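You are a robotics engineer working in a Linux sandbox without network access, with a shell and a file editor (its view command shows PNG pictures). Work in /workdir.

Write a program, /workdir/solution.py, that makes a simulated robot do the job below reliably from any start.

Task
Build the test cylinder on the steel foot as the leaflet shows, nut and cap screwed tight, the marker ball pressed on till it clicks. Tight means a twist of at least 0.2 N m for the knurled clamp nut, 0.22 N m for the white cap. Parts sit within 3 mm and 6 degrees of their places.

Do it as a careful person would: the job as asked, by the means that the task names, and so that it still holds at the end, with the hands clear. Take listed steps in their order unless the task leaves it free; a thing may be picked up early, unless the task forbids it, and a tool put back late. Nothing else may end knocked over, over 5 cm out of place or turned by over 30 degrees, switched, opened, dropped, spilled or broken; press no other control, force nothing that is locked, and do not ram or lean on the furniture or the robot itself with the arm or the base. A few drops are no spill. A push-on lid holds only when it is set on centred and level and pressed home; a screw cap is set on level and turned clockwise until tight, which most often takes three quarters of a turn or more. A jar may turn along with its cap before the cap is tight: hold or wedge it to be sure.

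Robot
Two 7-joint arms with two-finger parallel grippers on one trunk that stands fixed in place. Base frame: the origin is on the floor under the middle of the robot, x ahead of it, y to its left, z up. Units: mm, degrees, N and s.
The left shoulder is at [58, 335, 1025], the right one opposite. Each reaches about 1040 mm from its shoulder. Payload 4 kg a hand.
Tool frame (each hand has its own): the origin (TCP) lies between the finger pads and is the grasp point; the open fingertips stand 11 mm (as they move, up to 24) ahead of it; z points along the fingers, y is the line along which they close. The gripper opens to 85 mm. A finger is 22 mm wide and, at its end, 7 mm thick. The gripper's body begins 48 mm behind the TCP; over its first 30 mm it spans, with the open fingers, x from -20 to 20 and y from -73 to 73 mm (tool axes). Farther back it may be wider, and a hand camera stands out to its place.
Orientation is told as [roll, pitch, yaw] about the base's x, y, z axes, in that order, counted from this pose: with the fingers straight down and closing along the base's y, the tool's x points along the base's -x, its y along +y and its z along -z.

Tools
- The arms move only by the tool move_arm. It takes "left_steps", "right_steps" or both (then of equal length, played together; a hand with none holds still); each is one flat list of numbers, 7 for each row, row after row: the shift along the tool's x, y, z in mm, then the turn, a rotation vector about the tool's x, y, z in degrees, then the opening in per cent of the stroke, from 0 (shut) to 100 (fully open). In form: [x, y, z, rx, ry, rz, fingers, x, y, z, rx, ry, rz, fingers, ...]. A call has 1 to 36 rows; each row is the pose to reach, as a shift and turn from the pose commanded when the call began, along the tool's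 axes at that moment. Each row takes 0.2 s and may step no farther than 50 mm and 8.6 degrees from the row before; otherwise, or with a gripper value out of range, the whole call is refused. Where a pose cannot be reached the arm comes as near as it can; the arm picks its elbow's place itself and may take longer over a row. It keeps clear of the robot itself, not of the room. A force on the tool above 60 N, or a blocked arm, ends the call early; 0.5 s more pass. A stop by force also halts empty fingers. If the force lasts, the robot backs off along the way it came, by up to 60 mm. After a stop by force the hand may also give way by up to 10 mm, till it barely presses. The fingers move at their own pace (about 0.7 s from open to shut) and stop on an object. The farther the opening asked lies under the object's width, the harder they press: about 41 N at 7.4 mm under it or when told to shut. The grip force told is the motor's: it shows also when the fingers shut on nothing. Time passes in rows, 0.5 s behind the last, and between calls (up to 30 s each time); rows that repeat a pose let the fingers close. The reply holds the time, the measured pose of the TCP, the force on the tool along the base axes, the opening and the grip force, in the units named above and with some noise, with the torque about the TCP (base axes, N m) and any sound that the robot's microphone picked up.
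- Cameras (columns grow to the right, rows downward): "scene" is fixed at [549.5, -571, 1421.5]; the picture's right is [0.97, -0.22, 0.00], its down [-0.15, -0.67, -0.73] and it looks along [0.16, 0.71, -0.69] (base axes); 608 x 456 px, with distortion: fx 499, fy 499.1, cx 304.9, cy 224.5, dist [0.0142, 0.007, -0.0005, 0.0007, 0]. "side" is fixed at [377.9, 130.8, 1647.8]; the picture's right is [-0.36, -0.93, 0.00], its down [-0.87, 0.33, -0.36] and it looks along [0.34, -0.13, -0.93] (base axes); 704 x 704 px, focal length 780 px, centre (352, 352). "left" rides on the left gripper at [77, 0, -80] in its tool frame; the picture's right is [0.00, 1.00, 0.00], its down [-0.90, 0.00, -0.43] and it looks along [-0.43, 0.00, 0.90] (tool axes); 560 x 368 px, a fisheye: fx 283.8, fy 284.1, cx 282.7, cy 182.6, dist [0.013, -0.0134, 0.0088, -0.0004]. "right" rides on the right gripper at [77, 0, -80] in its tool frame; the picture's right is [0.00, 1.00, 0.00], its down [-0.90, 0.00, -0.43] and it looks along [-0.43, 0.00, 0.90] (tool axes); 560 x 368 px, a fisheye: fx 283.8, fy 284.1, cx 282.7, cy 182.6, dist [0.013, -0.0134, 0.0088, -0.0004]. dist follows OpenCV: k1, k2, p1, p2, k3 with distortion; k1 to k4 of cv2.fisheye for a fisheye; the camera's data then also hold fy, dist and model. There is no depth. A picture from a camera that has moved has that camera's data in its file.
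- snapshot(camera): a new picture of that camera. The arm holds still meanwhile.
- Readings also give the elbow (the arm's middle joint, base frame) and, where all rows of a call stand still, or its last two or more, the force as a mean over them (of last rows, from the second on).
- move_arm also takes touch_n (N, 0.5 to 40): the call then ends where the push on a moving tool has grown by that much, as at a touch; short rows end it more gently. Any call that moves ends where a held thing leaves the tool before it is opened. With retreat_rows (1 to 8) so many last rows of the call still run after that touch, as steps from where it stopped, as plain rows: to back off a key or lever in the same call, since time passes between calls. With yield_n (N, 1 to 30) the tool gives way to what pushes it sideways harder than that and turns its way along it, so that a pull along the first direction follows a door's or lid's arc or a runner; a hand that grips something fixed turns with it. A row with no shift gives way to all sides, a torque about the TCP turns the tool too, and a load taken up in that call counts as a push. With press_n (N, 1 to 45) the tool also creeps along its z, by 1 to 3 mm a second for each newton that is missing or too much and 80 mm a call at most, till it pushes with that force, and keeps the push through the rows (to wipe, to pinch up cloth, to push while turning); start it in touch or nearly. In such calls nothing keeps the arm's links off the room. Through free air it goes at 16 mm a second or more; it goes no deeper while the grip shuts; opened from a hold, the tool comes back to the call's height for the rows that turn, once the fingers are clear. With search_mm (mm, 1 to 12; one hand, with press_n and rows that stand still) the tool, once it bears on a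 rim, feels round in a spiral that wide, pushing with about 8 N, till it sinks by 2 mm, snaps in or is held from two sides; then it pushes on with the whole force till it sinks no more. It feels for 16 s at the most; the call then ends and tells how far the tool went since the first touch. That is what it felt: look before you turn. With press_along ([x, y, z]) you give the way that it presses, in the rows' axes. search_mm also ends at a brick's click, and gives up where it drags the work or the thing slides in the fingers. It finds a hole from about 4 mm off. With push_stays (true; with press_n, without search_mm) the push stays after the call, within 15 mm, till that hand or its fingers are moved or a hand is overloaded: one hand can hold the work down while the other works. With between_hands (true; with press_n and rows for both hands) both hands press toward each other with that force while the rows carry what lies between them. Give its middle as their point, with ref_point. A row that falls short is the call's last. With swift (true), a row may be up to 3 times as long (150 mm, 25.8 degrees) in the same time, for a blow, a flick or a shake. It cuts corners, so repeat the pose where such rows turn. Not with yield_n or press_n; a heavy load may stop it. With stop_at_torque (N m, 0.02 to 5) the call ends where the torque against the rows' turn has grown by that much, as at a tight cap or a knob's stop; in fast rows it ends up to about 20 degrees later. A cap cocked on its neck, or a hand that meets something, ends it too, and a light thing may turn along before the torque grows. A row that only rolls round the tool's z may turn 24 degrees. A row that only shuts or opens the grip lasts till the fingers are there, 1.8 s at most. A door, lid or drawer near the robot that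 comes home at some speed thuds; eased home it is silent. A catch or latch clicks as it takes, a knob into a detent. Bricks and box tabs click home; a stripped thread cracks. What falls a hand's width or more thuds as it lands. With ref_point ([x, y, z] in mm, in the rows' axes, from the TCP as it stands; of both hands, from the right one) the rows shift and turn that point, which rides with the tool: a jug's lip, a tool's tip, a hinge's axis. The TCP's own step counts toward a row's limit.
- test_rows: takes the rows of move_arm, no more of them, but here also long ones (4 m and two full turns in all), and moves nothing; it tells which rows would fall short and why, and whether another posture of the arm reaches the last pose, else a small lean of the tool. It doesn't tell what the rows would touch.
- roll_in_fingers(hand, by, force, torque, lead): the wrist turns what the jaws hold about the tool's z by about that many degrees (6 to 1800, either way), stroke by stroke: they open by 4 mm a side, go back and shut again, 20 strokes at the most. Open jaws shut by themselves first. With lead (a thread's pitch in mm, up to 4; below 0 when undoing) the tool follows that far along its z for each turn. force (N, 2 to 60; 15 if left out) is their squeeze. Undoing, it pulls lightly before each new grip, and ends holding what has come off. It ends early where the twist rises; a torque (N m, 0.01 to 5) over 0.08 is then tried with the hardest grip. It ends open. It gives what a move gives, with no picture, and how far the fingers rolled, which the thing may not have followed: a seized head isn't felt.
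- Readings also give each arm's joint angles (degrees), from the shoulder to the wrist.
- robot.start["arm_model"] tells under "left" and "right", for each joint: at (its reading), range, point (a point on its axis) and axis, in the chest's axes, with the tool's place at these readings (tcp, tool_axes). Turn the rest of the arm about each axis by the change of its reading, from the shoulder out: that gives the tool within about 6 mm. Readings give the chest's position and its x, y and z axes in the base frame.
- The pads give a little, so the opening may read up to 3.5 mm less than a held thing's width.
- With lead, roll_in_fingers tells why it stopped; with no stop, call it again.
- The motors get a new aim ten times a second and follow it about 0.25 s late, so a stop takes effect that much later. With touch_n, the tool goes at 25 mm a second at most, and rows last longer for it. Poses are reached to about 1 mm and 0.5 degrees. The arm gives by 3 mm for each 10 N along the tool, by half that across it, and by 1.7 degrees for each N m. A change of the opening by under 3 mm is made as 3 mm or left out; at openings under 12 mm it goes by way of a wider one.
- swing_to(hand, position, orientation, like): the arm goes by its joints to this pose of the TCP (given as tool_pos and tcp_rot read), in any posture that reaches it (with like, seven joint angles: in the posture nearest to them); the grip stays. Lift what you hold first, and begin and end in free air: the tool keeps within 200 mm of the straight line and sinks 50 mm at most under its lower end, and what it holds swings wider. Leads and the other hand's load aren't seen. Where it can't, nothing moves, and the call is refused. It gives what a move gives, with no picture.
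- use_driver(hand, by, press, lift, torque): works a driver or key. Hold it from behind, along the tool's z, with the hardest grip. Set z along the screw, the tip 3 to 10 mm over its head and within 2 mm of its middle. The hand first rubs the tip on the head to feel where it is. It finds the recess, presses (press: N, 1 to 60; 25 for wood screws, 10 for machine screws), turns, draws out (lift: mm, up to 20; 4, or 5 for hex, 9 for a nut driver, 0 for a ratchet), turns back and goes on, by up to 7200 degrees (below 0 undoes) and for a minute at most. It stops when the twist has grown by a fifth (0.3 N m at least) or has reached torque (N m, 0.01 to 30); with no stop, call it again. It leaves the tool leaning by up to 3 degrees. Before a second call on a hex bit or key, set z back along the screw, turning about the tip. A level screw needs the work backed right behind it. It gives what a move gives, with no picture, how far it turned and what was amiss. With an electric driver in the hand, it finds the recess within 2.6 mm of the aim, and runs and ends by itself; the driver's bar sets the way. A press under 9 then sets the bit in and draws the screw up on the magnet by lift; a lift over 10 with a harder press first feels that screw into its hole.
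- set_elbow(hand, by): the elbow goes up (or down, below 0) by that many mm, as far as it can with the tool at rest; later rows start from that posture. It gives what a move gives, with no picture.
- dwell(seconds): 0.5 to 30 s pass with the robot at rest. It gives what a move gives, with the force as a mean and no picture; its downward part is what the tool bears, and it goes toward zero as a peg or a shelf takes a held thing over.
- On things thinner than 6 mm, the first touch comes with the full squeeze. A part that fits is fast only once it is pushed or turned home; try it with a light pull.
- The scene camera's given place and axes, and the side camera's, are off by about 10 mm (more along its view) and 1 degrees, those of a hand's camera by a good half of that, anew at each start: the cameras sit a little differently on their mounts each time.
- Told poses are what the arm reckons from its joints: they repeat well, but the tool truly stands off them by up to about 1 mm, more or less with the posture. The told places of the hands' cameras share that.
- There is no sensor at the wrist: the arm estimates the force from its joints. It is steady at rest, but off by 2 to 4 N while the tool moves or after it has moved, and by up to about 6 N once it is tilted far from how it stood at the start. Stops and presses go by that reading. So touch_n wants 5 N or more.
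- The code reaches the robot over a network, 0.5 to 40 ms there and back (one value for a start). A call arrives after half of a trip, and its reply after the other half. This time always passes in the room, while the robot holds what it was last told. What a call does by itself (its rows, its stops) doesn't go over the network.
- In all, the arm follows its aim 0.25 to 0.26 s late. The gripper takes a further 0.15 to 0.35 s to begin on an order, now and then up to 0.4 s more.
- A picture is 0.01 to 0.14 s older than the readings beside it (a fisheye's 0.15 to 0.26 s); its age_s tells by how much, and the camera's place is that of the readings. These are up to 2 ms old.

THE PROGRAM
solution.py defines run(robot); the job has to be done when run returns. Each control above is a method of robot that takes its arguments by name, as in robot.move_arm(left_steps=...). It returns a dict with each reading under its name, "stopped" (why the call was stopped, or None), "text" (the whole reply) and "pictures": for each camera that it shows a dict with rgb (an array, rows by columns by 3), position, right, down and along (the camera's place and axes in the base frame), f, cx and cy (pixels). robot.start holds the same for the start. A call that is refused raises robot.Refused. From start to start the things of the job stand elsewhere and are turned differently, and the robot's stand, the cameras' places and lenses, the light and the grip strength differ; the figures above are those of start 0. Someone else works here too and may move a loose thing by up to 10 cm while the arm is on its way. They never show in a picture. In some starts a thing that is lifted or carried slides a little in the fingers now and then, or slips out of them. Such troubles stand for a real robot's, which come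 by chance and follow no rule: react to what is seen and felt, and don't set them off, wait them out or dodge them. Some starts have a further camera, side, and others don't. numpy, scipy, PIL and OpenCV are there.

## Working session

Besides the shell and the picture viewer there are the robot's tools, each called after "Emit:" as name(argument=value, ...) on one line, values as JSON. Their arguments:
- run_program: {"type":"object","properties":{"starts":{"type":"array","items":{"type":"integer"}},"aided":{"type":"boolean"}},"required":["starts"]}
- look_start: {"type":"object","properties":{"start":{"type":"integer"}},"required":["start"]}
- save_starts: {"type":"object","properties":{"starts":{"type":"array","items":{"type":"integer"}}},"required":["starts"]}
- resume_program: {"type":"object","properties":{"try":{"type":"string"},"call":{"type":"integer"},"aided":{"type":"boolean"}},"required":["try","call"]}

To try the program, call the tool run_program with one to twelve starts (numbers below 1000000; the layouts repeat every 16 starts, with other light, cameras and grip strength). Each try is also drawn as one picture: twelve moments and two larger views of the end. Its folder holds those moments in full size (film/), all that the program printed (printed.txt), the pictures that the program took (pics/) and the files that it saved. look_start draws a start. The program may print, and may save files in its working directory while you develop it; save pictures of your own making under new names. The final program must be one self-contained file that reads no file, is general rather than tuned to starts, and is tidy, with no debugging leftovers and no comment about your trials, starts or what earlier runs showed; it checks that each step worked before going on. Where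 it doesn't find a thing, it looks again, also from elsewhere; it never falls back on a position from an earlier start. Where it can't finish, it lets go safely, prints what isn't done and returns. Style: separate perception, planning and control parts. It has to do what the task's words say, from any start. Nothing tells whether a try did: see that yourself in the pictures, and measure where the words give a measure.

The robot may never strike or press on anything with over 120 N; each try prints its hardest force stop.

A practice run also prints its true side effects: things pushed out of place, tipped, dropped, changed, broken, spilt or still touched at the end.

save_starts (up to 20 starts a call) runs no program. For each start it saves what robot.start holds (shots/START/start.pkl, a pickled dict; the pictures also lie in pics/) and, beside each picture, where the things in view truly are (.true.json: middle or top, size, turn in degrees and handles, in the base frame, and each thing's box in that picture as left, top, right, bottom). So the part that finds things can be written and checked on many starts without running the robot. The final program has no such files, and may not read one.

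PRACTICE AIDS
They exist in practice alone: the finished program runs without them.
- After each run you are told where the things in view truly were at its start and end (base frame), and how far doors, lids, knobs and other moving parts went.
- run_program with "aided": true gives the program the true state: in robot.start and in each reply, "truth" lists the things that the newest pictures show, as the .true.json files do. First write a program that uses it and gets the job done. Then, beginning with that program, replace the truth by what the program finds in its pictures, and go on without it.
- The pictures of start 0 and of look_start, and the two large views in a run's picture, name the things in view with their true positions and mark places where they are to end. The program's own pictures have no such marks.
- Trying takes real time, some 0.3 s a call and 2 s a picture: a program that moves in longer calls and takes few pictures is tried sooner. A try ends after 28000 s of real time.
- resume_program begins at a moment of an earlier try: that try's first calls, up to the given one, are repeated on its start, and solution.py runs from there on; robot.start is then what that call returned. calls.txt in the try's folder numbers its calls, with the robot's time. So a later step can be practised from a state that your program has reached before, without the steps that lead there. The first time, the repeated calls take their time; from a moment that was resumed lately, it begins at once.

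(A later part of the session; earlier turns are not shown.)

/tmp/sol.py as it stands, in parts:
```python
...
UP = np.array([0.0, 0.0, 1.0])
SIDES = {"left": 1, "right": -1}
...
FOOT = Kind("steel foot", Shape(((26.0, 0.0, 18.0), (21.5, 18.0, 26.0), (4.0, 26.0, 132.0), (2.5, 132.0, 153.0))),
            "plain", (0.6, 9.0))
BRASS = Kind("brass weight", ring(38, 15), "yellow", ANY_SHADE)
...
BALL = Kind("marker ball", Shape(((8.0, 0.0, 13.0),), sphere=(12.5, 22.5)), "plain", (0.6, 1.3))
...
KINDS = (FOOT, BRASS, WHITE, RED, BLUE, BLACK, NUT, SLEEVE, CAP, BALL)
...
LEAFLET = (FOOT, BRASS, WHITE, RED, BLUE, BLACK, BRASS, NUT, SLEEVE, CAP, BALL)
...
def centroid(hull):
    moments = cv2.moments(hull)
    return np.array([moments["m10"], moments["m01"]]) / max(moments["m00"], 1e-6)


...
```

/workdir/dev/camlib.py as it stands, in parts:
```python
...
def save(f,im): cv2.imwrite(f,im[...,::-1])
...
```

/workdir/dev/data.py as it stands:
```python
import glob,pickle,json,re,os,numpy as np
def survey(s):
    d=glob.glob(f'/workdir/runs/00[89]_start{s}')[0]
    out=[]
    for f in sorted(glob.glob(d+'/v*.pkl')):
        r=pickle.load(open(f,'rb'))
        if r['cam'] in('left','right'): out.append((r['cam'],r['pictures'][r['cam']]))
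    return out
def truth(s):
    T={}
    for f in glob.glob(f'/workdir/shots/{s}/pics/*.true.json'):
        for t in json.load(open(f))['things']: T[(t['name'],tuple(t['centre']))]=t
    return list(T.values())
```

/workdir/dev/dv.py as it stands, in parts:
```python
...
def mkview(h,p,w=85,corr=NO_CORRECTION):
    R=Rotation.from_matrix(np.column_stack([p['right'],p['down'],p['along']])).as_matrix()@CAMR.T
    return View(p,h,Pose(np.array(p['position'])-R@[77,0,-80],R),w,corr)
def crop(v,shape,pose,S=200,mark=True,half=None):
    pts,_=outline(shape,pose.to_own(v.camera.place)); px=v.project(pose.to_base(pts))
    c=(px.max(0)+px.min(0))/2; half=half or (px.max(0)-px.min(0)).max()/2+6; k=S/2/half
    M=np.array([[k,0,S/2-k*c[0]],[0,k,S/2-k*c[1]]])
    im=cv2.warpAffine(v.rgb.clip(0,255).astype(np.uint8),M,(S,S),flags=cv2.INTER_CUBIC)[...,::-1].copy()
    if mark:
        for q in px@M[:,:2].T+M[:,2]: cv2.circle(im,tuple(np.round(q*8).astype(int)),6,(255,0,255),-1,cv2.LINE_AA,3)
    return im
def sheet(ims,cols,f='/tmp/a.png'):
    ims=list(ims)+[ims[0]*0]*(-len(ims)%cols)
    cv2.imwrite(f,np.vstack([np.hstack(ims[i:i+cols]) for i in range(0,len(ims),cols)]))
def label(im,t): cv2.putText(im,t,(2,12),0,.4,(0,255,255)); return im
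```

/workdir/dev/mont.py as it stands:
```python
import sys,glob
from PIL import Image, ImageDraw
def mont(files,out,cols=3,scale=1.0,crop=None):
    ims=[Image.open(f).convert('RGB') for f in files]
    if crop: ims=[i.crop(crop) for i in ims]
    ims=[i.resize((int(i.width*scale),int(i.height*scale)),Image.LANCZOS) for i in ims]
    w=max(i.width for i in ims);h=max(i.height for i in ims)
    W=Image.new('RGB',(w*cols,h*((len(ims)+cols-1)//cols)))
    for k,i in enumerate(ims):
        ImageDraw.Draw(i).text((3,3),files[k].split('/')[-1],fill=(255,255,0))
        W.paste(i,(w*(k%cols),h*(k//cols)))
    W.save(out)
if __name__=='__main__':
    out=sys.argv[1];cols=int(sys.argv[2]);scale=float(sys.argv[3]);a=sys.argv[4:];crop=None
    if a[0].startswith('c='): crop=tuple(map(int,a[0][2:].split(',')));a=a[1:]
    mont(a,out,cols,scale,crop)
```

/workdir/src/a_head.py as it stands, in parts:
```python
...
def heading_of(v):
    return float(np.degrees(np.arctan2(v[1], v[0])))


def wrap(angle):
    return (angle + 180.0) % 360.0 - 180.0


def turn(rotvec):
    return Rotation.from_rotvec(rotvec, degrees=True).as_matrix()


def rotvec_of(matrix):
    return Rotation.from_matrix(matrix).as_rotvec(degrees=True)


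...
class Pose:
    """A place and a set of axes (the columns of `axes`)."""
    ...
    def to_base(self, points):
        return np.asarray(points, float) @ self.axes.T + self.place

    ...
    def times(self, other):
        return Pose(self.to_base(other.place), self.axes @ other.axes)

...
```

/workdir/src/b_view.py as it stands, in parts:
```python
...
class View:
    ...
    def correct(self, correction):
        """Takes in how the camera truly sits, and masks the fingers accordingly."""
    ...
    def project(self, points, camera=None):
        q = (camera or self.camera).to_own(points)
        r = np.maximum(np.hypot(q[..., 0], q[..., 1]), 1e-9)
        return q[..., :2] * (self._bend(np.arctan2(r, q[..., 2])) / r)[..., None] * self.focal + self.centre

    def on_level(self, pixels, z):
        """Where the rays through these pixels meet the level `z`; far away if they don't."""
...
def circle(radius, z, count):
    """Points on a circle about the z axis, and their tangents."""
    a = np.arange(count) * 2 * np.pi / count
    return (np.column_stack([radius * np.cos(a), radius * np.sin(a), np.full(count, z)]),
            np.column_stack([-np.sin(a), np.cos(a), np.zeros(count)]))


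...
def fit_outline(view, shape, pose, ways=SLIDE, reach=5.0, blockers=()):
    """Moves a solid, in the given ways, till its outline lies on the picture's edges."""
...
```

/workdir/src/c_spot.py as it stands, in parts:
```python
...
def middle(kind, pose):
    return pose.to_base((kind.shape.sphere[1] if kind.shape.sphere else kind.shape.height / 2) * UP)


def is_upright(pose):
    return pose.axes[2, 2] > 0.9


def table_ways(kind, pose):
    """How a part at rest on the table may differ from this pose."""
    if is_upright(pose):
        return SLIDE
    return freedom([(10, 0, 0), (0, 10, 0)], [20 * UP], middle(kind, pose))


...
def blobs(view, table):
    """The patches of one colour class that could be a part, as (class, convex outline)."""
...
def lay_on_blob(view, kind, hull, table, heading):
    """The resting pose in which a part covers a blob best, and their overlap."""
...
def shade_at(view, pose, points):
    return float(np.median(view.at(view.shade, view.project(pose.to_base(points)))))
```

View /tmp/a.png

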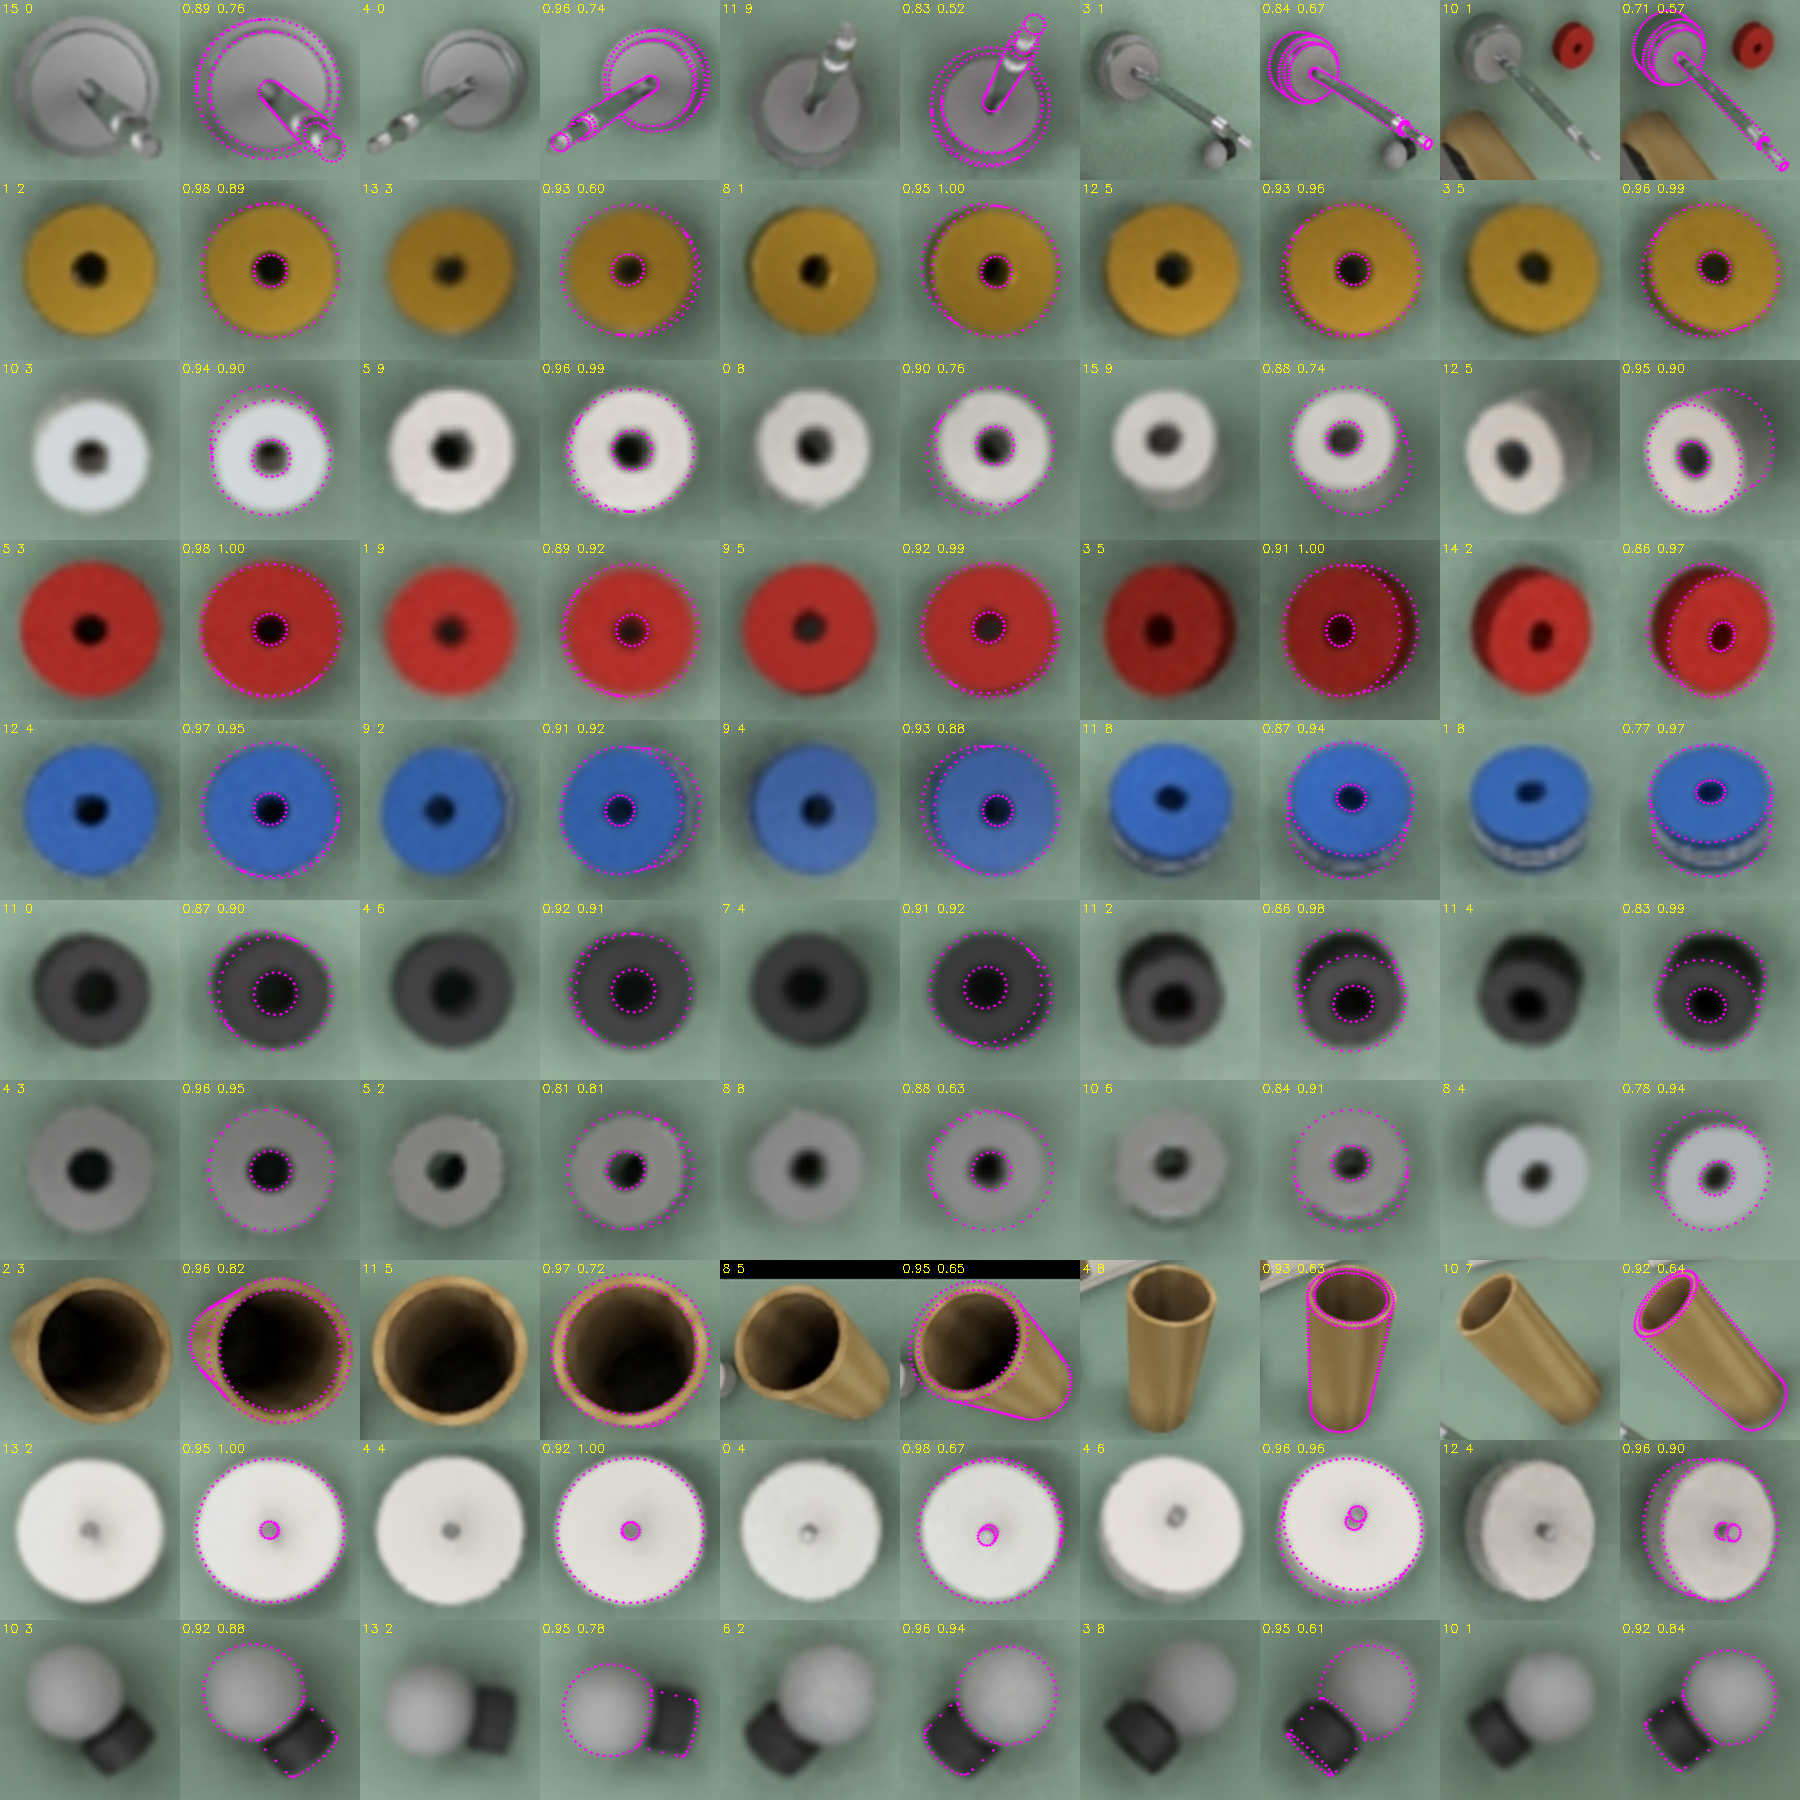

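```bash
cd /workdir/src; python3 - <<'E'
s=open('c_spot.py').read()
s+='''def looks_right(view, kind, pose):
    """1 where the brightness of a part's faces is that of its kind, less where it isn't."""
    shape = kind.shape
    if shape.sphere:
        shade = shade_at(view, pose, circle(3, shape.sphere[1], 6)[0])
        marked = shade_at(view, pose, circle(2, 3.0, 6)[0]) < 0.55
    elif not is_upright(pose):
        shade, marked = shade_at(view, pose, circle(2, shape.height / 2, 6)[0]) * 1.15, True
    else:
        radius, _, top = max((tier for tier in shape.tiers if tier[0] > 5), key=lambda tier: tier[2])
        shade = shade_at(view, pose, circle((radius + shape.bore) / 2, top, 12)[0])
        marked = not shape.bore or shade_at(view, pose, circle(1, top, 4)[0]) < 0.8 * shade
    return (1.0 if kind.shade[0] <= shade <= kind.shade[1] else 0.4) * (1.0 if marked else 0.5)


@dataclass
class Sighting:
    """One blob in one view, with a score and a pose for each kind that it may be."""
    view: View
    guesses: dict

    @property
    def place(self):
        kind = max(self.guesses, key=lambda k: self.guesses[k][0])
        return middle(kind, self.guesses[kind][1])[:2]

    def score(self, kind):
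        return self.guesses.get(kind, (0.0,))[0]


def sightings(view, table, kinds=KINDS, toppled=False):
    """All that the view shows of these kinds; with `toppled`, parts that lie on their sides too."""
    found = []
    for hue, hull in blobs(view, table):
        guesses = {}
        for kind in (k for k in kinds if k.hue == hue):
            if lay_on_blob(view, kind, hull, table, None)[1] < (0.1 if toppled else 0.3):
                continue
            lying = list(range(0, 360, 24))
            headings = lying if kind is BALL else [None] + lying * (toppled and kind is not FOOT)
            laid = [lay_on_blob(view, kind, hull, table, heading) for heading in headings]
            laid.sort(key=lambda option: -option[1] * looks_right(view, kind, option[0]))
            for pose, overlap in laid[:4 if toppled else 1]:
                fit = fit_outline(view, kind.shape, pose, table_ways(kind, pose), 3.0)
                score = overlap * fit.support * looks_right(view, kind, fit.pose)
                if fit.seen > 0.6 and score > guesses.get(kind, (0.15,))[0]:
                    guesses[kind] = score, fit.pose
        if guesses:
            found.append(Sighting(view, guesses))
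    return found


def name_parts(seen, wanted):
    """Groups sightings by place and gives each wanted kind its group, or None."""
    groups = []
    for sighting in sorted(seen, key=lambda s: -max(guess[0] for guess in s.guesses.values())):
        near = [g for g in groups if np.linalg.norm(g[0].place - sighting.place) < 32]
        if not near:
            groups.append([sighting])
        elif all(s.view is not sighting.view for s in near[0]):
            near[0].append(sighting)
    scores = np.array([[sum(s.score(kind) for s in group) / (len(group) + 0.5) for group in groups]
                       for kind in wanted]).reshape(len(wanted), len(groups))
    # Other kits have knobs that are much like the small parts, but this kit lies together.
    sure = [groups[row.argmax()][0].place for kind, row in zip(wanted, scores)
            if kind.shape.radius > 15 and len(row) and row.max() > 0.4]
    if len(sure) > 3:
        apart = np.array([min(np.linalg.norm(g[0].place - place) for place in sure) for g in groups])
        scores = scores * np.interp(apart, (200, 400), (1.0, 0.6))
    named = [None] * len(wanted)
    for i, j in zip(*linear_sum_assignment(-scores)):
        if scores[i, j] > 0.28:
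            named[i] = [s for s in groups[j] if s.score(wanted[i]) > 0.2]
    return named, scores


'''
open('c_spot.py','w').write(s)
E
cat > /tmp/t3.py <<'E'
import sys; sys.path.insert(0,'/workdir/dev')
from dv import *
import time
for s in range(16):
    T=truth(s); t0=time.time()
    V=[mkview(h,p) for h,p in survey(s)[:10]]
    seen=[x for v in V for x in sightings(v,740)]
    named,sc=name_parts(seen,LEAFLET)
    o=[]
    for kd,g,row in zip(LEAFLET,named,sc):
        if not g: o.append(kd.name+' MISSING %.2f'%row.max()); continue
        c=np.median([middle(kd,x.guesses[kd][1])[:2] for x in g],0)
        d=min(np.linalg.norm(c-t['centre'][:2]) for t in T if t['name']==kd.name)
        r=np.sort(row)[::-1]
        o.append('%s%d %.2f/%.2f%s'%(kd.name.split()[-1][:3],len(g),r[0],r[2 if kd is BRASS else 1],' WRONG' if d>15 else ''))
    print(s,'%.1fs'%(time.time()-t0),' '.join(o))
E
time python3 /tmp/t3.py
```

```text
0 1.9s foo8 0.53/0.29 wei8 0.79/0.00 spa8 0.65/0.13 dam7 0.66/0.00 log8 0.63/0.00 spa7 0.69/0.22 wei7 0.79/0.00 nut8 0.57/0.57 sle1 0.32/0.00 WRONG cap5 0.64/0.31 marker ball MISSING 0.27
1 1.6s foo5 0.46/0.25 wei6 0.73/0.00 spa5 0.54/0.10 dam7 0.67/0.00 log4 0.58/0.00 spa5 0.68/0.21 wei5 0.73/0.00 nut6 0.48/0.48 sle2 0.43/0.00 cap2 0.71/0.32 bal5 0.36/0.12
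2 1.8s foo2 0.41/0.23 wei6 0.87/0.23 spa5 0.72/0.12 dam8 0.76/0.00 log4 0.68/0.00 spa2 0.58/0.23 wei8 0.87/0.23 nut7 0.58/0.54 sle4 0.69/0.00 cap2 0.56/0.34 bal7 0.65/0.11
3 1.8s foo6 0.58/0.31 wei5 0.88/0.00 spa6 0.80/0.11 dam8 0.82/0.00 log4 0.59/0.00 spa7 0.79/0.18 wei6 0.88/0.00 nut8 0.51/0.42 sle5 0.62/0.00 cap5 0.85/0.40 bal7 0.49/0.15
4 1.4s foo5 0.55/0.29 wei8 0.81/0.00 spa2 0.51/0.23 dam8 0.86/0.00 log4 0.66/0.00 spa5 0.81/0.20 wei6 0.81/0.00 nut7 0.65/0.27 sle3 0.52/0.00 cap5 0.81/0.43 bal6 0.39/0.05
5 1.6s foo6 0.52/0.35 wei6 0.86/0.17 spa6 0.80/0.16 dam7 0.84/0.00 log6 0.68/0.00 spa4 0.63/0.25 wei6 0.86/0.17 nut7 0.59/0.46 sle4 0.62/0.00 cap5 0.81/0.39 marker ball MISSING 0.24
6 1.9s foo5 0.52/0.35 wei7 0.78/0.00 spa5 0.64/0.18 dam7 0.79/0.00 log8 0.71/0.00 spa5 0.74/0.25 wei7 0.78/0.00 nut5 0.62/0.43 sle1 0.60/0.00 cap5 0.83/0.38 bal6 0.72/0.04
7 2.1s foo5 0.55/0.30 wei4 0.86/0.15 spa8 0.75/0.28 dam7 0.75/0.00 log5 0.62/0.00 spa6 0.76/0.23 wei8 0.86/0.15 nut5 0.53/0.53 sle4 0.68/0.00 cap5 0.73/0.28 bal5 0.59/0.06
8 2.0s foo7 0.51/0.31 wei7 0.75/0.00 spa7 0.68/0.11 dam8 0.65/0.00 log5 0.57/0.00 spa9 0.65/0.23 wei6 0.75/0.00 nut8 0.57/0.56 sle5 0.54/0.00 cap5 0.69/0.33 bal9 0.64/0.12
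9 1.7s foo5 0.62/0.33 wei7 0.84/0.17 spa6 0.75/0.09 dam6 0.80/0.00 log8 0.69/0.00 spa7 0.74/0.19 wei5 0.84/0.17 nut8 0.56/0.54 sle1 0.56/0.00 cap8 0.85/0.44 bal7 0.48/0.12
10 2.0s foo8 0.51/0.31 wei4 0.84/0.00 spa5 0.76/0.06 dam8 0.68/0.00 log7 0.66/0.00 spa5 0.69/0.23 wei6 0.84/0.00 nut5 0.62/0.61 sle4 0.52/0.00 cap6 0.82/0.28 bal7 0.36/0.16
11 1.6s foo6 0.50/0.31 wei6 0.85/0.35 spa4 0.75/0.18 dam4 0.78/0.00 log7 0.67/0.00 spa4 0.71/0.23 wei7 0.85/0.35 nut6 0.61/0.49 sle5 0.70/0.00 cap5 0.81/0.23 bal7 0.58/0.10
12 1.8s foo7 0.58/0.27 wei5 0.85/0.14 spa7 0.73/0.23 dam4 0.81/0.00 log5 0.68/0.00 spa5 0.74/0.26 wei8 0.85/0.14 nut5 0.58/0.47 sle6 0.54/0.00 cap8 0.81/0.38 bal4 0.50/0.06
13 2.1s foo7 0.49/0.34 wei8 0.77/0.10 spa9 0.63/0.08 dam9 0.59/0.00 log5 0.68/0.00 spa2 0.65/0.18 wei7 0.77/0.10 nut6 0.55/0.45 sle4 0.48/0.00 cap4 0.80/0.41 bal4 0.70/0.12
14 1.8s foo2 0.48/0.34 wei9 0.88/0.00 spa8 0.75/0.27 dam6 0.77/0.00 log6 0.72/0.00 spa6 0.75/0.22 wei2 0.88/0.00 nut6 0.60/0.59 wooden sleeve MISSING 0.00 cap6 0.78/0.37 bal5 0.53/0.18
15 2.1s foo5 0.61/0.29 wei8 0.84/0.00 spa8 0.66/0.15 dam5 0.67/0.00 log4 0.73/0.00 spa5 0.76/0.25 wei10 0.84/0.00 nut6 0.56/0.51 sle4 0.49/0.00 cap5 0.76/0.45 bal9 0.44/0.07
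real	0m29.509s
user	0m29.548s
sys	0m0.196s
```

```bash
cat > /tmp/t4.py <<'E'
import sys; sys.path.insert(0,'/workdir/dev')
from dv import *
ims=[]
for s in (0,5,1,10):
    T=truth(s); b=[t for t in T if t['name']=='marker ball'][0]
    for k,(h,p) in enumerate(survey(s)[:10]):
        v=mkview(h,p)
        for hue,hull in blobs(v,740):
            if hue=='plain' and np.linalg.norm(v.on_level(centroid(hull),752)[:2]-b['centre'][:2])<22:
                pose,iou=lay_on_blob(v,BALL,hull,740,b['yaw']+180); f=fit_outline(v,BALL.shape,pose,table_ways(BALL,pose),3)
                im=crop(v,BALL.shape,f.pose,160); 
                label(im,'%.2f %.2f %.2f %.2f'%(iou,f.support,shade_at(v,f.pose,circle(3,22.5,6)[0]),shade_at(v,f.pose,circle(2,3,6)[0])))
                cv2.putText(im,'%.2f %d'%(lay_on_blob(v,BALL,hull,740,None)[1],wrap(heading_of(f.pose.axes[:,2])-b['yaw']-180)),(2,150),0,.4,(0,255,255)); ims.append(im)
sheet(ims,9)
E
python3 /tmp/t4.py
```

```text
(no output)
```

View /tmp/a.png

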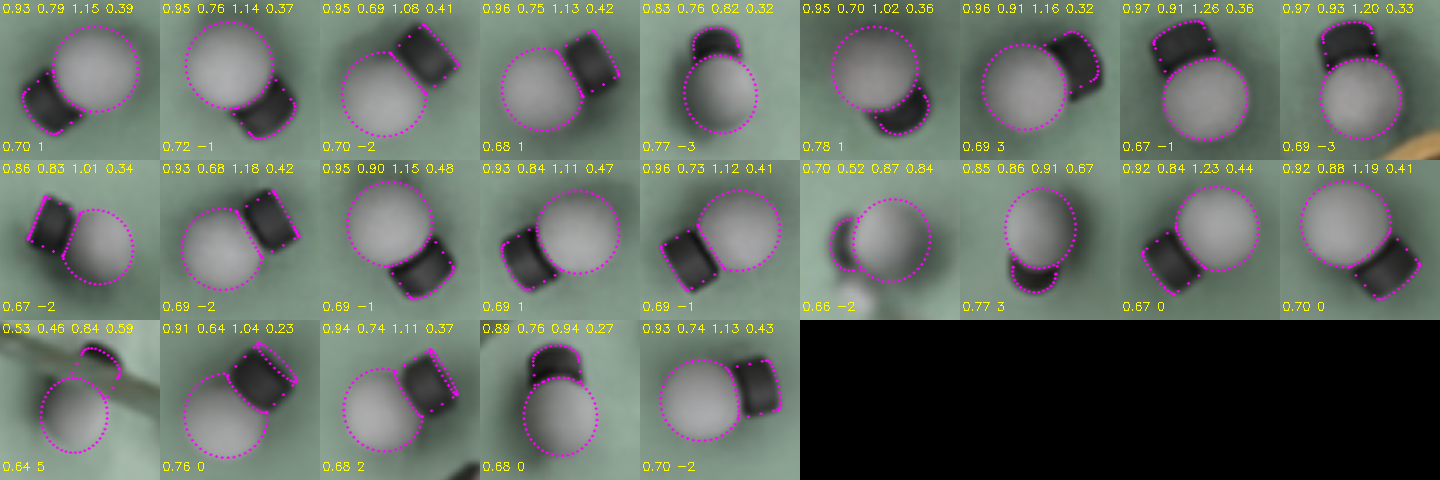

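```bash
cd /workdir/src; python3 - <<'E'
s=open('c_spot.py').read()
a=s.index('            lying = list(range(0, 360, 24))'); b=s.index('                fit = fit_outline(view, kind.shape, pose, table_ways')
s=s[:a]+'''            laid = [] if kind is BALL else [lay_on_blob(view, kind, hull, table, None)]
            if kind is BALL or (toppled and kind is not FOOT):
                laid += lying_poses(view, kind, hull, table, 1 if kind is BALL else 4)
            for pose, overlap in laid:
'''+s[b:]
s=s.replace('''@dataclass
class Sighting:''','''def lying_poses(view, kind, hull, table, count):
    """The likeliest few poses, with their overlaps, in which a lying part covers a blob."""
    def worth(heading):
        pose, overlap = lay_on_blob(view, kind, hull, table, heading)
        return overlap * looks_right(view, kind, pose)

    best = sorted(range(0, 360, 30), key=worth)[-count:]
    for step in (10, 4):
        best = [max((heading - step, heading, heading + step), key=worth) for heading in best]
    return [lay_on_blob(view, kind, hull, table, heading) for heading in best]


@dataclass
class Sighting:''')
s=s.replace("    return named, scores\n","    return named, scores\n")
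s+='''# ---------- calibration ----------

def calibrate(tracks, table):
    """How each hand camera truly sits, and the table's height, from parts seen in several views.

    `tracks` holds (kind, [(view, pose)]) for parts that stood still. The views are corrected in place.
    Returns the corrections by hand, the table's height and the typical miss in pixels by hand.
    """
    sides = list(SIDES)
    marks, records = [], []
    for kind, looks in tracks:
        height = kind.shape.sphere[0] if kind is BALL else max(t[2] for t in kind.shape.tiers if t[0] > 5)
        for side in sides:
            own = [(view, middle(kind, pose) if kind is BALL else pose.to_base(height * UP))
                   for view, pose in looks if view.side == side]
            if len(own) > 1:
                records += [(view, len(marks), view.project(point)) for view, point in own]
                marks.append([*np.median([point[:2] for _, point in own], axis=0), height])
    marks = np.array(marks).reshape(-1, 3)
    by_view = {}
    for view, mark, pixel in records:
        by_view.setdefault(view, []).append((mark, pixel))

    def corrections(x):
        return {side: Pose(x[6 * i:6 * i + 3], turn(x[6 * i + 3:6 * i + 6])) for i, side in enumerate(sides)}

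    def misses(x):
        points = marks + np.column_stack([x[13:].reshape(-1, 2), np.full(len(marks), table + x[12])])
        mounts = corrections(x)
        return {view: view.project(points[[m for m, _ in own]], view.told.times(mounts[view.side]))
                - [pixel for _, pixel in own] for view, own in by_view.items()}

    def residuals(x):
        likely = np.tile([15, 15, 15, 2, 2, 2], 2)
        return np.concatenate([m.ravel() / 0.4 for m in misses(x).values()] + [x[:12] / likely, x[12:13] / 30])

    x = least_squares(residuals, np.zeros(13 + 2 * len(marks)), loss="soft_l1", max_nfev=30).x
    typical = {}
    for side in sides:
        own = [np.linalg.norm(m, axis=1) for view, m in misses(x).items() if view.side == side]
        typical[side] = float(np.median(np.concatenate(own))) if len(own) >= 3 else np.inf
    return corrections(x), table + x[12], typical


'''
open('c_spot.py','w').write(s)
E
cat > /tmp/t3.py <<'E'
import sys; sys.path.insert(0,'/workdir/dev')
from dv import *
import time
CAL={}
for s in range(16):
    T=truth(s); t0=time.time()
    V=[mkview(h,p) for h,p in survey(s)[:10]]; table=740
    for it in range(2):
        seen=[x for v in V for x in sightings(v,table)]
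        named,sc=name_parts(seen,LEAFLET)
        tr=[(kd,[(x.view,x.guesses[kd][1]) for x in g if x.score(kd)>.45]) for kd,g in zip(LEAFLET,named) if g]
        cor,table,typ=calibrate(tr,table)
        for v in V: v.correct(cor[v.side])
    o=[]; E={'left':[],'right':[]}
    for kd,g,row in zip(LEAFLET,named,sc):
        if not g: o.append(kd.name+' MISSING %.2f'%row.max()); continue
        for x in g:
            c=middle(kd,x.guesses[kd][1])[:2]
            if kd is not BALL: E[x.view.side].append(min([c-t['centre'][:2] for t in T if t['name']==kd.name],key=np.linalg.norm))
        r=np.sort(row)[::-1]
        o.append('%s%d %.2f/%.2f'%(kd.name.split()[-1][:3],len(g),r[0],r[2 if kd is BRASS else 1]))
    print(s,'%.1fs'%(time.time()-t0),'table %.1f'%table,' '.join(o))
    for h in E: print('    ',h,cor[h].place,rotvec_of(cor[h].axes),'miss %.2f'%typ[h],len(E[h]),'err',np.median(E[h],0),np.median(np.abs(E[h]-np.median(E[h],0)),0)*1.5)
    CAL[s]=cor,table
pickle.dump(CAL,open('/tmp/cal.pkl','wb'))
E
time python3 /tmp/t3.py
```

```text
0 4.5s table 740.8 foo8 0.57/0.30 wei8 0.83/0.08 spa8 0.65/0.12 dam7 0.70/0.00 log8 0.66/0.00 spa7 0.68/0.23 wei8 0.83/0.08 nut8 0.58/0.57 sle1 0.55/0.00 cap5 0.78/0.36 bal5 0.56/0.12
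     left [ 0.84 -7.87 -7.95] [-0.24  0.14  0.03] miss 0.19 36 err [-1.66  2.18] [0.59 1.29]
     right [-2.57 -1.03  3.39] [-0.12  0.28  0.26] miss 0.44 32 err [ 0.28 -3.97] [0.94 1.15]
1 3.9s table 737.8 foo6 0.52/0.27 wei6 0.84/0.00 spa6 0.70/0.09 dam7 0.80/0.00 log4 0.62/0.00 spa5 0.73/0.21 wei5 0.84/0.00 nut7 0.51/0.49 sle2 0.77/0.00 cap2 0.73/0.33 bal5 0.62/0.20
     left [ 2.51 -0.16 -3.33] [ 0.06  0.03 -0.22] miss 0.15 28 err [ 0.56 -0.56] [0.59 0.86]
     right [-0.48  3.58 -7.82] [-0.09 -0.96 -1.21] miss 0.16 22 err [0.29 2.62] [0.47 1.95]
2 4.1s table 740.8 foo2 0.51/0.27 wei8 0.87/0.15 spa5 0.74/0.18 dam8 0.80/0.00 log5 0.70/0.00 spa2 0.65/0.23 wei6 0.87/0.15 nut7 0.63/0.51 sle4 0.82/0.00 cap2 0.71/0.34 bal7 0.64/0.09
     left [-0.54  3.83 -5.09] [-0.99  0.41 -0.7 ] miss 0.25 30 err [0.25 0.97] [0.9  0.35]
     right [-2.42  2.5   2.09] [-0.48 -0.33 -0.42] miss 0.25 19 err [-1.25 -0.14] [0.77 0.74]
3 4.3s table 738.9 foo6 0.58/0.31 wei6 0.85/0.09 spa6 0.76/0.09 dam8 0.79/0.00 log5 0.67/0.00 spa7 0.75/0.17 wei5 0.85/0.09 nut8 0.49/0.48 sle5 0.86/0.00 cap5 0.84/0.41 bal7 0.47/0.10
     left [3.08 6.48 7.26] [-0.02 -0.61 -0.16] miss 0.37 34 err [ 0.16 -0.06] [0.47 0.87]
     right [0.2  2.04 7.22] [-0.35 -0.44 -0.17] miss 0.35 27 err [1.36 1.1 ] [0.95 0.85]
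4 3.3s table 737.9 foo5 0.60/0.32 wei8 0.89/0.00 spa2 0.55/0.14 dam8 0.82/0.00 log4 0.66/0.00 spa5 0.78/0.23 wei6 0.89/0.00 nut7 0.57/0.29 sle3 0.81/0.00 cap5 0.83/0.40 bal8 0.61/0.05
     left [-7.61 -1.68  8.85] [-0.42  0.21 -0.33] miss 0.16 28 err [-0.49 -0.  ] [0.63 1.54]
     right [ 0.08 -3.37 21.63] [ 0.25 -0.2  -0.37] miss 0.25 25 err [ 0.71 -0.92] [0.86 1.34]
5 4.1s table 739.7 foo6 0.52/0.36 wei6 0.87/0.18 spa6 0.79/0.12 dam7 0.82/0.00 log8 0.66/0.00 spa4 0.63/0.25 wei6 0.87/0.18 nut6 0.57/0.50 sle4 0.83/0.00 cap5 0.81/0.40 bal5 0.56/0.11
     left [ 3.97  1.68 -1.66] [ 0.09 -0.1   0.21] miss 0.21 30 err [ 1.08 -0.89] [0.68 0.75]
     right [ 9.71 -7.82  4.82] [0.05 0.33 0.23] miss 0.38 28 err [0.1  1.61] [0.91 0.89]
6 4.4s table 739.8 foo5 0.50/0.35 wei7 0.76/0.00 spa6 0.77/0.18 dam7 0.77/0.00 log9 0.69/0.00 spa5 0.72/0.26 wei7 0.76/0.00 nut5 0.59/0.46 sle3 0.60/0.00 cap5 0.82/0.36 bal6 0.72/0.08
     left [-3.89  3.42  4.66] [ 0.05 -0.21 -0.1 ] miss 0.40 31 err [ 0.36 -0.47] [0.39 0.83]
     right [-0.9  -0.92  3.07] [-0.19  0.23  0.37] miss 0.15 28 err [-0.94 -1.35] [0.38 0.65]
7 4.5s table 738.8 foo5 0.56/0.25 wei8 0.88/0.16 spa8 0.76/0.28 dam7 0.78/0.00 log6 0.65/0.00 spa6 0.72/0.23 wei4 0.88/0.16 nut5 0.52/0.51 sle4 0.81/0.00 cap6 0.75/0.36 bal5 0.64/0.08
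     left [-4.07 -0.28  5.02] [-0.02  0.06 -0.27] miss 0.28 33 err [-0.47 -0.72] [1.16 1.5 ]
     right [ 1.51  4.05 -0.87] [-0.44 -0.28  0.65] miss 0.28 26 err [ 0.17 -2.05] [0.77 0.65]
8 4.9s table 738.9 foo8 0.59/0.28 wei6 0.87/0.00 spa7 0.73/0.18 dam8 0.78/0.00 log6 0.66/0.00 spa8 0.74/0.23 wei7 0.87/0.00 nut8 0.62/0.49 sle5 0.87/0.00 cap5 0.79/0.39 bal9 0.67/0.08
     left [ 8.06  1.28 -8.28] [-0.56 -0.13 -0.13] miss 0.32 34 err [-1.95 -0.1 ] [0.55 0.47]
     right [-2.53 -4.86 -7.02] [ 0.46 -0.06 -0.2 ] miss 0.25 34 err [0.82 0.18] [0.29 0.67]
9 4.0s table 738.3 foo5 0.62/0.33 wei5 0.85/0.17 spa6 0.76/0.07 dam7 0.78/0.00 log8 0.63/0.00 spa7 0.75/0.19 wei7 0.85/0.17 nut8 0.56/0.54 sle1 0.58/0.00 cap8 0.85/0.45 bal8 0.55/0.12
     left [-2.89  2.75  2.03] [0.62 0.05 0.12] miss 0.23 31 err [ 0.8  -1.87] [0.36 0.86]
     right [-1.32  2.34  1.41] [ 0.53 -0.13  0.18] miss 0.27 31 err [ 1.02 -0.13] [0.54 0.41]
10 4.7s table 741.1 foo8 0.55/0.33 wei5 0.85/0.00 spa5 0.80/0.05 dam8 0.75/0.00 log8 0.69/0.00 spa5 0.68/0.23 wei6 0.85/0.00 nut5 0.59/0.51 sle5 0.80/0.00 cap6 0.83/0.30 bal8 0.60/0.16
     left [-4.15 -0.08  2.92] [ 0.36 -0.28 -0.28] miss 0.18 35 err [-0.6   0.82] [0.38 0.5 ]
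     right [ 0.69  5.89 -8.65] [ 0.25 -0.12  0.1 ] miss 0.21 26 err [-1.05 -2.88] [0.63 1.59]
11 3.5s table 738.3 foo6 0.52/0.32 wei7 0.88/0.36 spa4 0.62/0.19 dam4 0.79/0.00 log7 0.69/0.00 spa4 0.74/0.23 wei6 0.88/0.36 nut6 0.57/0.40 sle5 0.84/0.00 cap5 0.83/0.26 bal8 0.61/0.06
     left [ 3.25 -1.8  -3.19] [-0.12 -0.04  0.3 ] miss 0.31 24 err [ 1.52 -1.95] [0.88 1.77]
     right [ 0.92  1.23 -0.55] [-0.13 -0.92 -0.  ] miss 0.30 30 err [-0.49  0.59] [0.37 0.31]
12 3.9s table 738.9 foo7 0.61/0.35 wei8 0.88/0.13 spa7 0.76/0.24 dam4 0.79/0.00 log6 0.73/0.00 spa5 0.77/0.26 wei5 0.88/0.13 nut5 0.68/0.48 sle6 0.86/0.00 cap8 0.85/0.40 bal4 0.49/0.05
     left [-2.75  0.29 -6.01] [0.04 0.02 0.19] miss 0.22 31 err [-0.33 -0.8 ] [0.73 0.66]
     right [-2.45  0.36  9.63] [ 0.16  0.32 -0.07] miss 0.19 30 err [-0.05  1.22] [0.95 1.25]
13 4.6s table 737.7 foo7 0.54/0.33 wei8 0.85/0.10 spa9 0.69/0.06 dam9 0.73/0.00 log5 0.71/0.00 spa2 0.64/0.13 wei6 0.85/0.10 nut6 0.51/0.40 sle4 0.83/0.00 cap4 0.80/0.46 bal4 0.70/0.13
     left [1.72 3.08 1.95] [-0.19  0.08  0.11] miss 0.30 36 err [ 1.28 -0.84] [0.94 1.18]
     right [ -1.15  -0.02 -10.82] [-0.18 -0.09 -0.24] miss 0.16 24 err [-1.95  0.27] [0.41 0.55]
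14 4.3s table 740.3 foo2 0.53/0.38 wei9 0.89/0.00 spa8 0.74/0.21 dam6 0.80/0.00 log6 0.75/0.00 spa6 0.77/0.22 wei2 0.89/0.00 nut6 0.60/0.56 wooden sleeve MISSING 0.00 cap8 0.82/0.36 bal5 0.59/0.12
     left [ 6.85  0.98 -6.75] [ 0.41  0.08 -0.04] miss 0.31 34 err [0.02 0.47] [0.37 0.5 ]
     right [-4.39 -3.9   5.6 ] [-0.09  0.36  0.62] miss 0.09 19 err [-2.26  0.34] [0.65 0.76]
15 4.7s table 738.0 foo5 0.65/0.26 wei8 0.88/0.00 spa8 0.72/0.18 dam6 0.76/0.00 log4 0.72/0.00 spa4 0.76/0.26 wei8 0.88/0.00 nut6 0.55/0.53 sle4 0.83/0.00 cap6 0.82/0.47 bal7 0.43/0.13
     left [-2.7   2.41  5.37] [ 0.16  0.07 -0.27] miss 0.22 36 err [0.03 0.36] [0.44 1.09]
     right [ 2.14 -2.47 -8.57] [0.22 0.41 0.43] miss 0.22 23 err [-1.15 -1.69] [0.78 0.41]
real	1m8.215s
user	1m17.233s
sys	0m0.252s
```

```bash
cd /workdir; P=runs/003_start0/pics; python3 dev/mont.py /tmp/a.png 5 3 c=222,205,342,330 $P/020_left.png $P/042_left.png $P/045_left.png $P/067_left.png $P/132_left.png $P/023_left.png $P/110_left.png $P/089_left.png $P/027_left.png $P/137_left.png; python3 dev/mont.py /tmp/b.png 2 3 c=0,200,280,368 runs/008_start1/pics/016_left.png runs/009_start8/pics/016_left.png;  python3 - <<'E'
from PIL import Image
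a=Image.open('/tmp/a.png');b=Image.open('/tmp/b.png');W=Image.new('RGB',(1800,a.height+b.height));W.paste(a,(0,0));W.paste(b,(0,a.height));W.save('/tmp/a.png')
E
```

```text
(no output)
```

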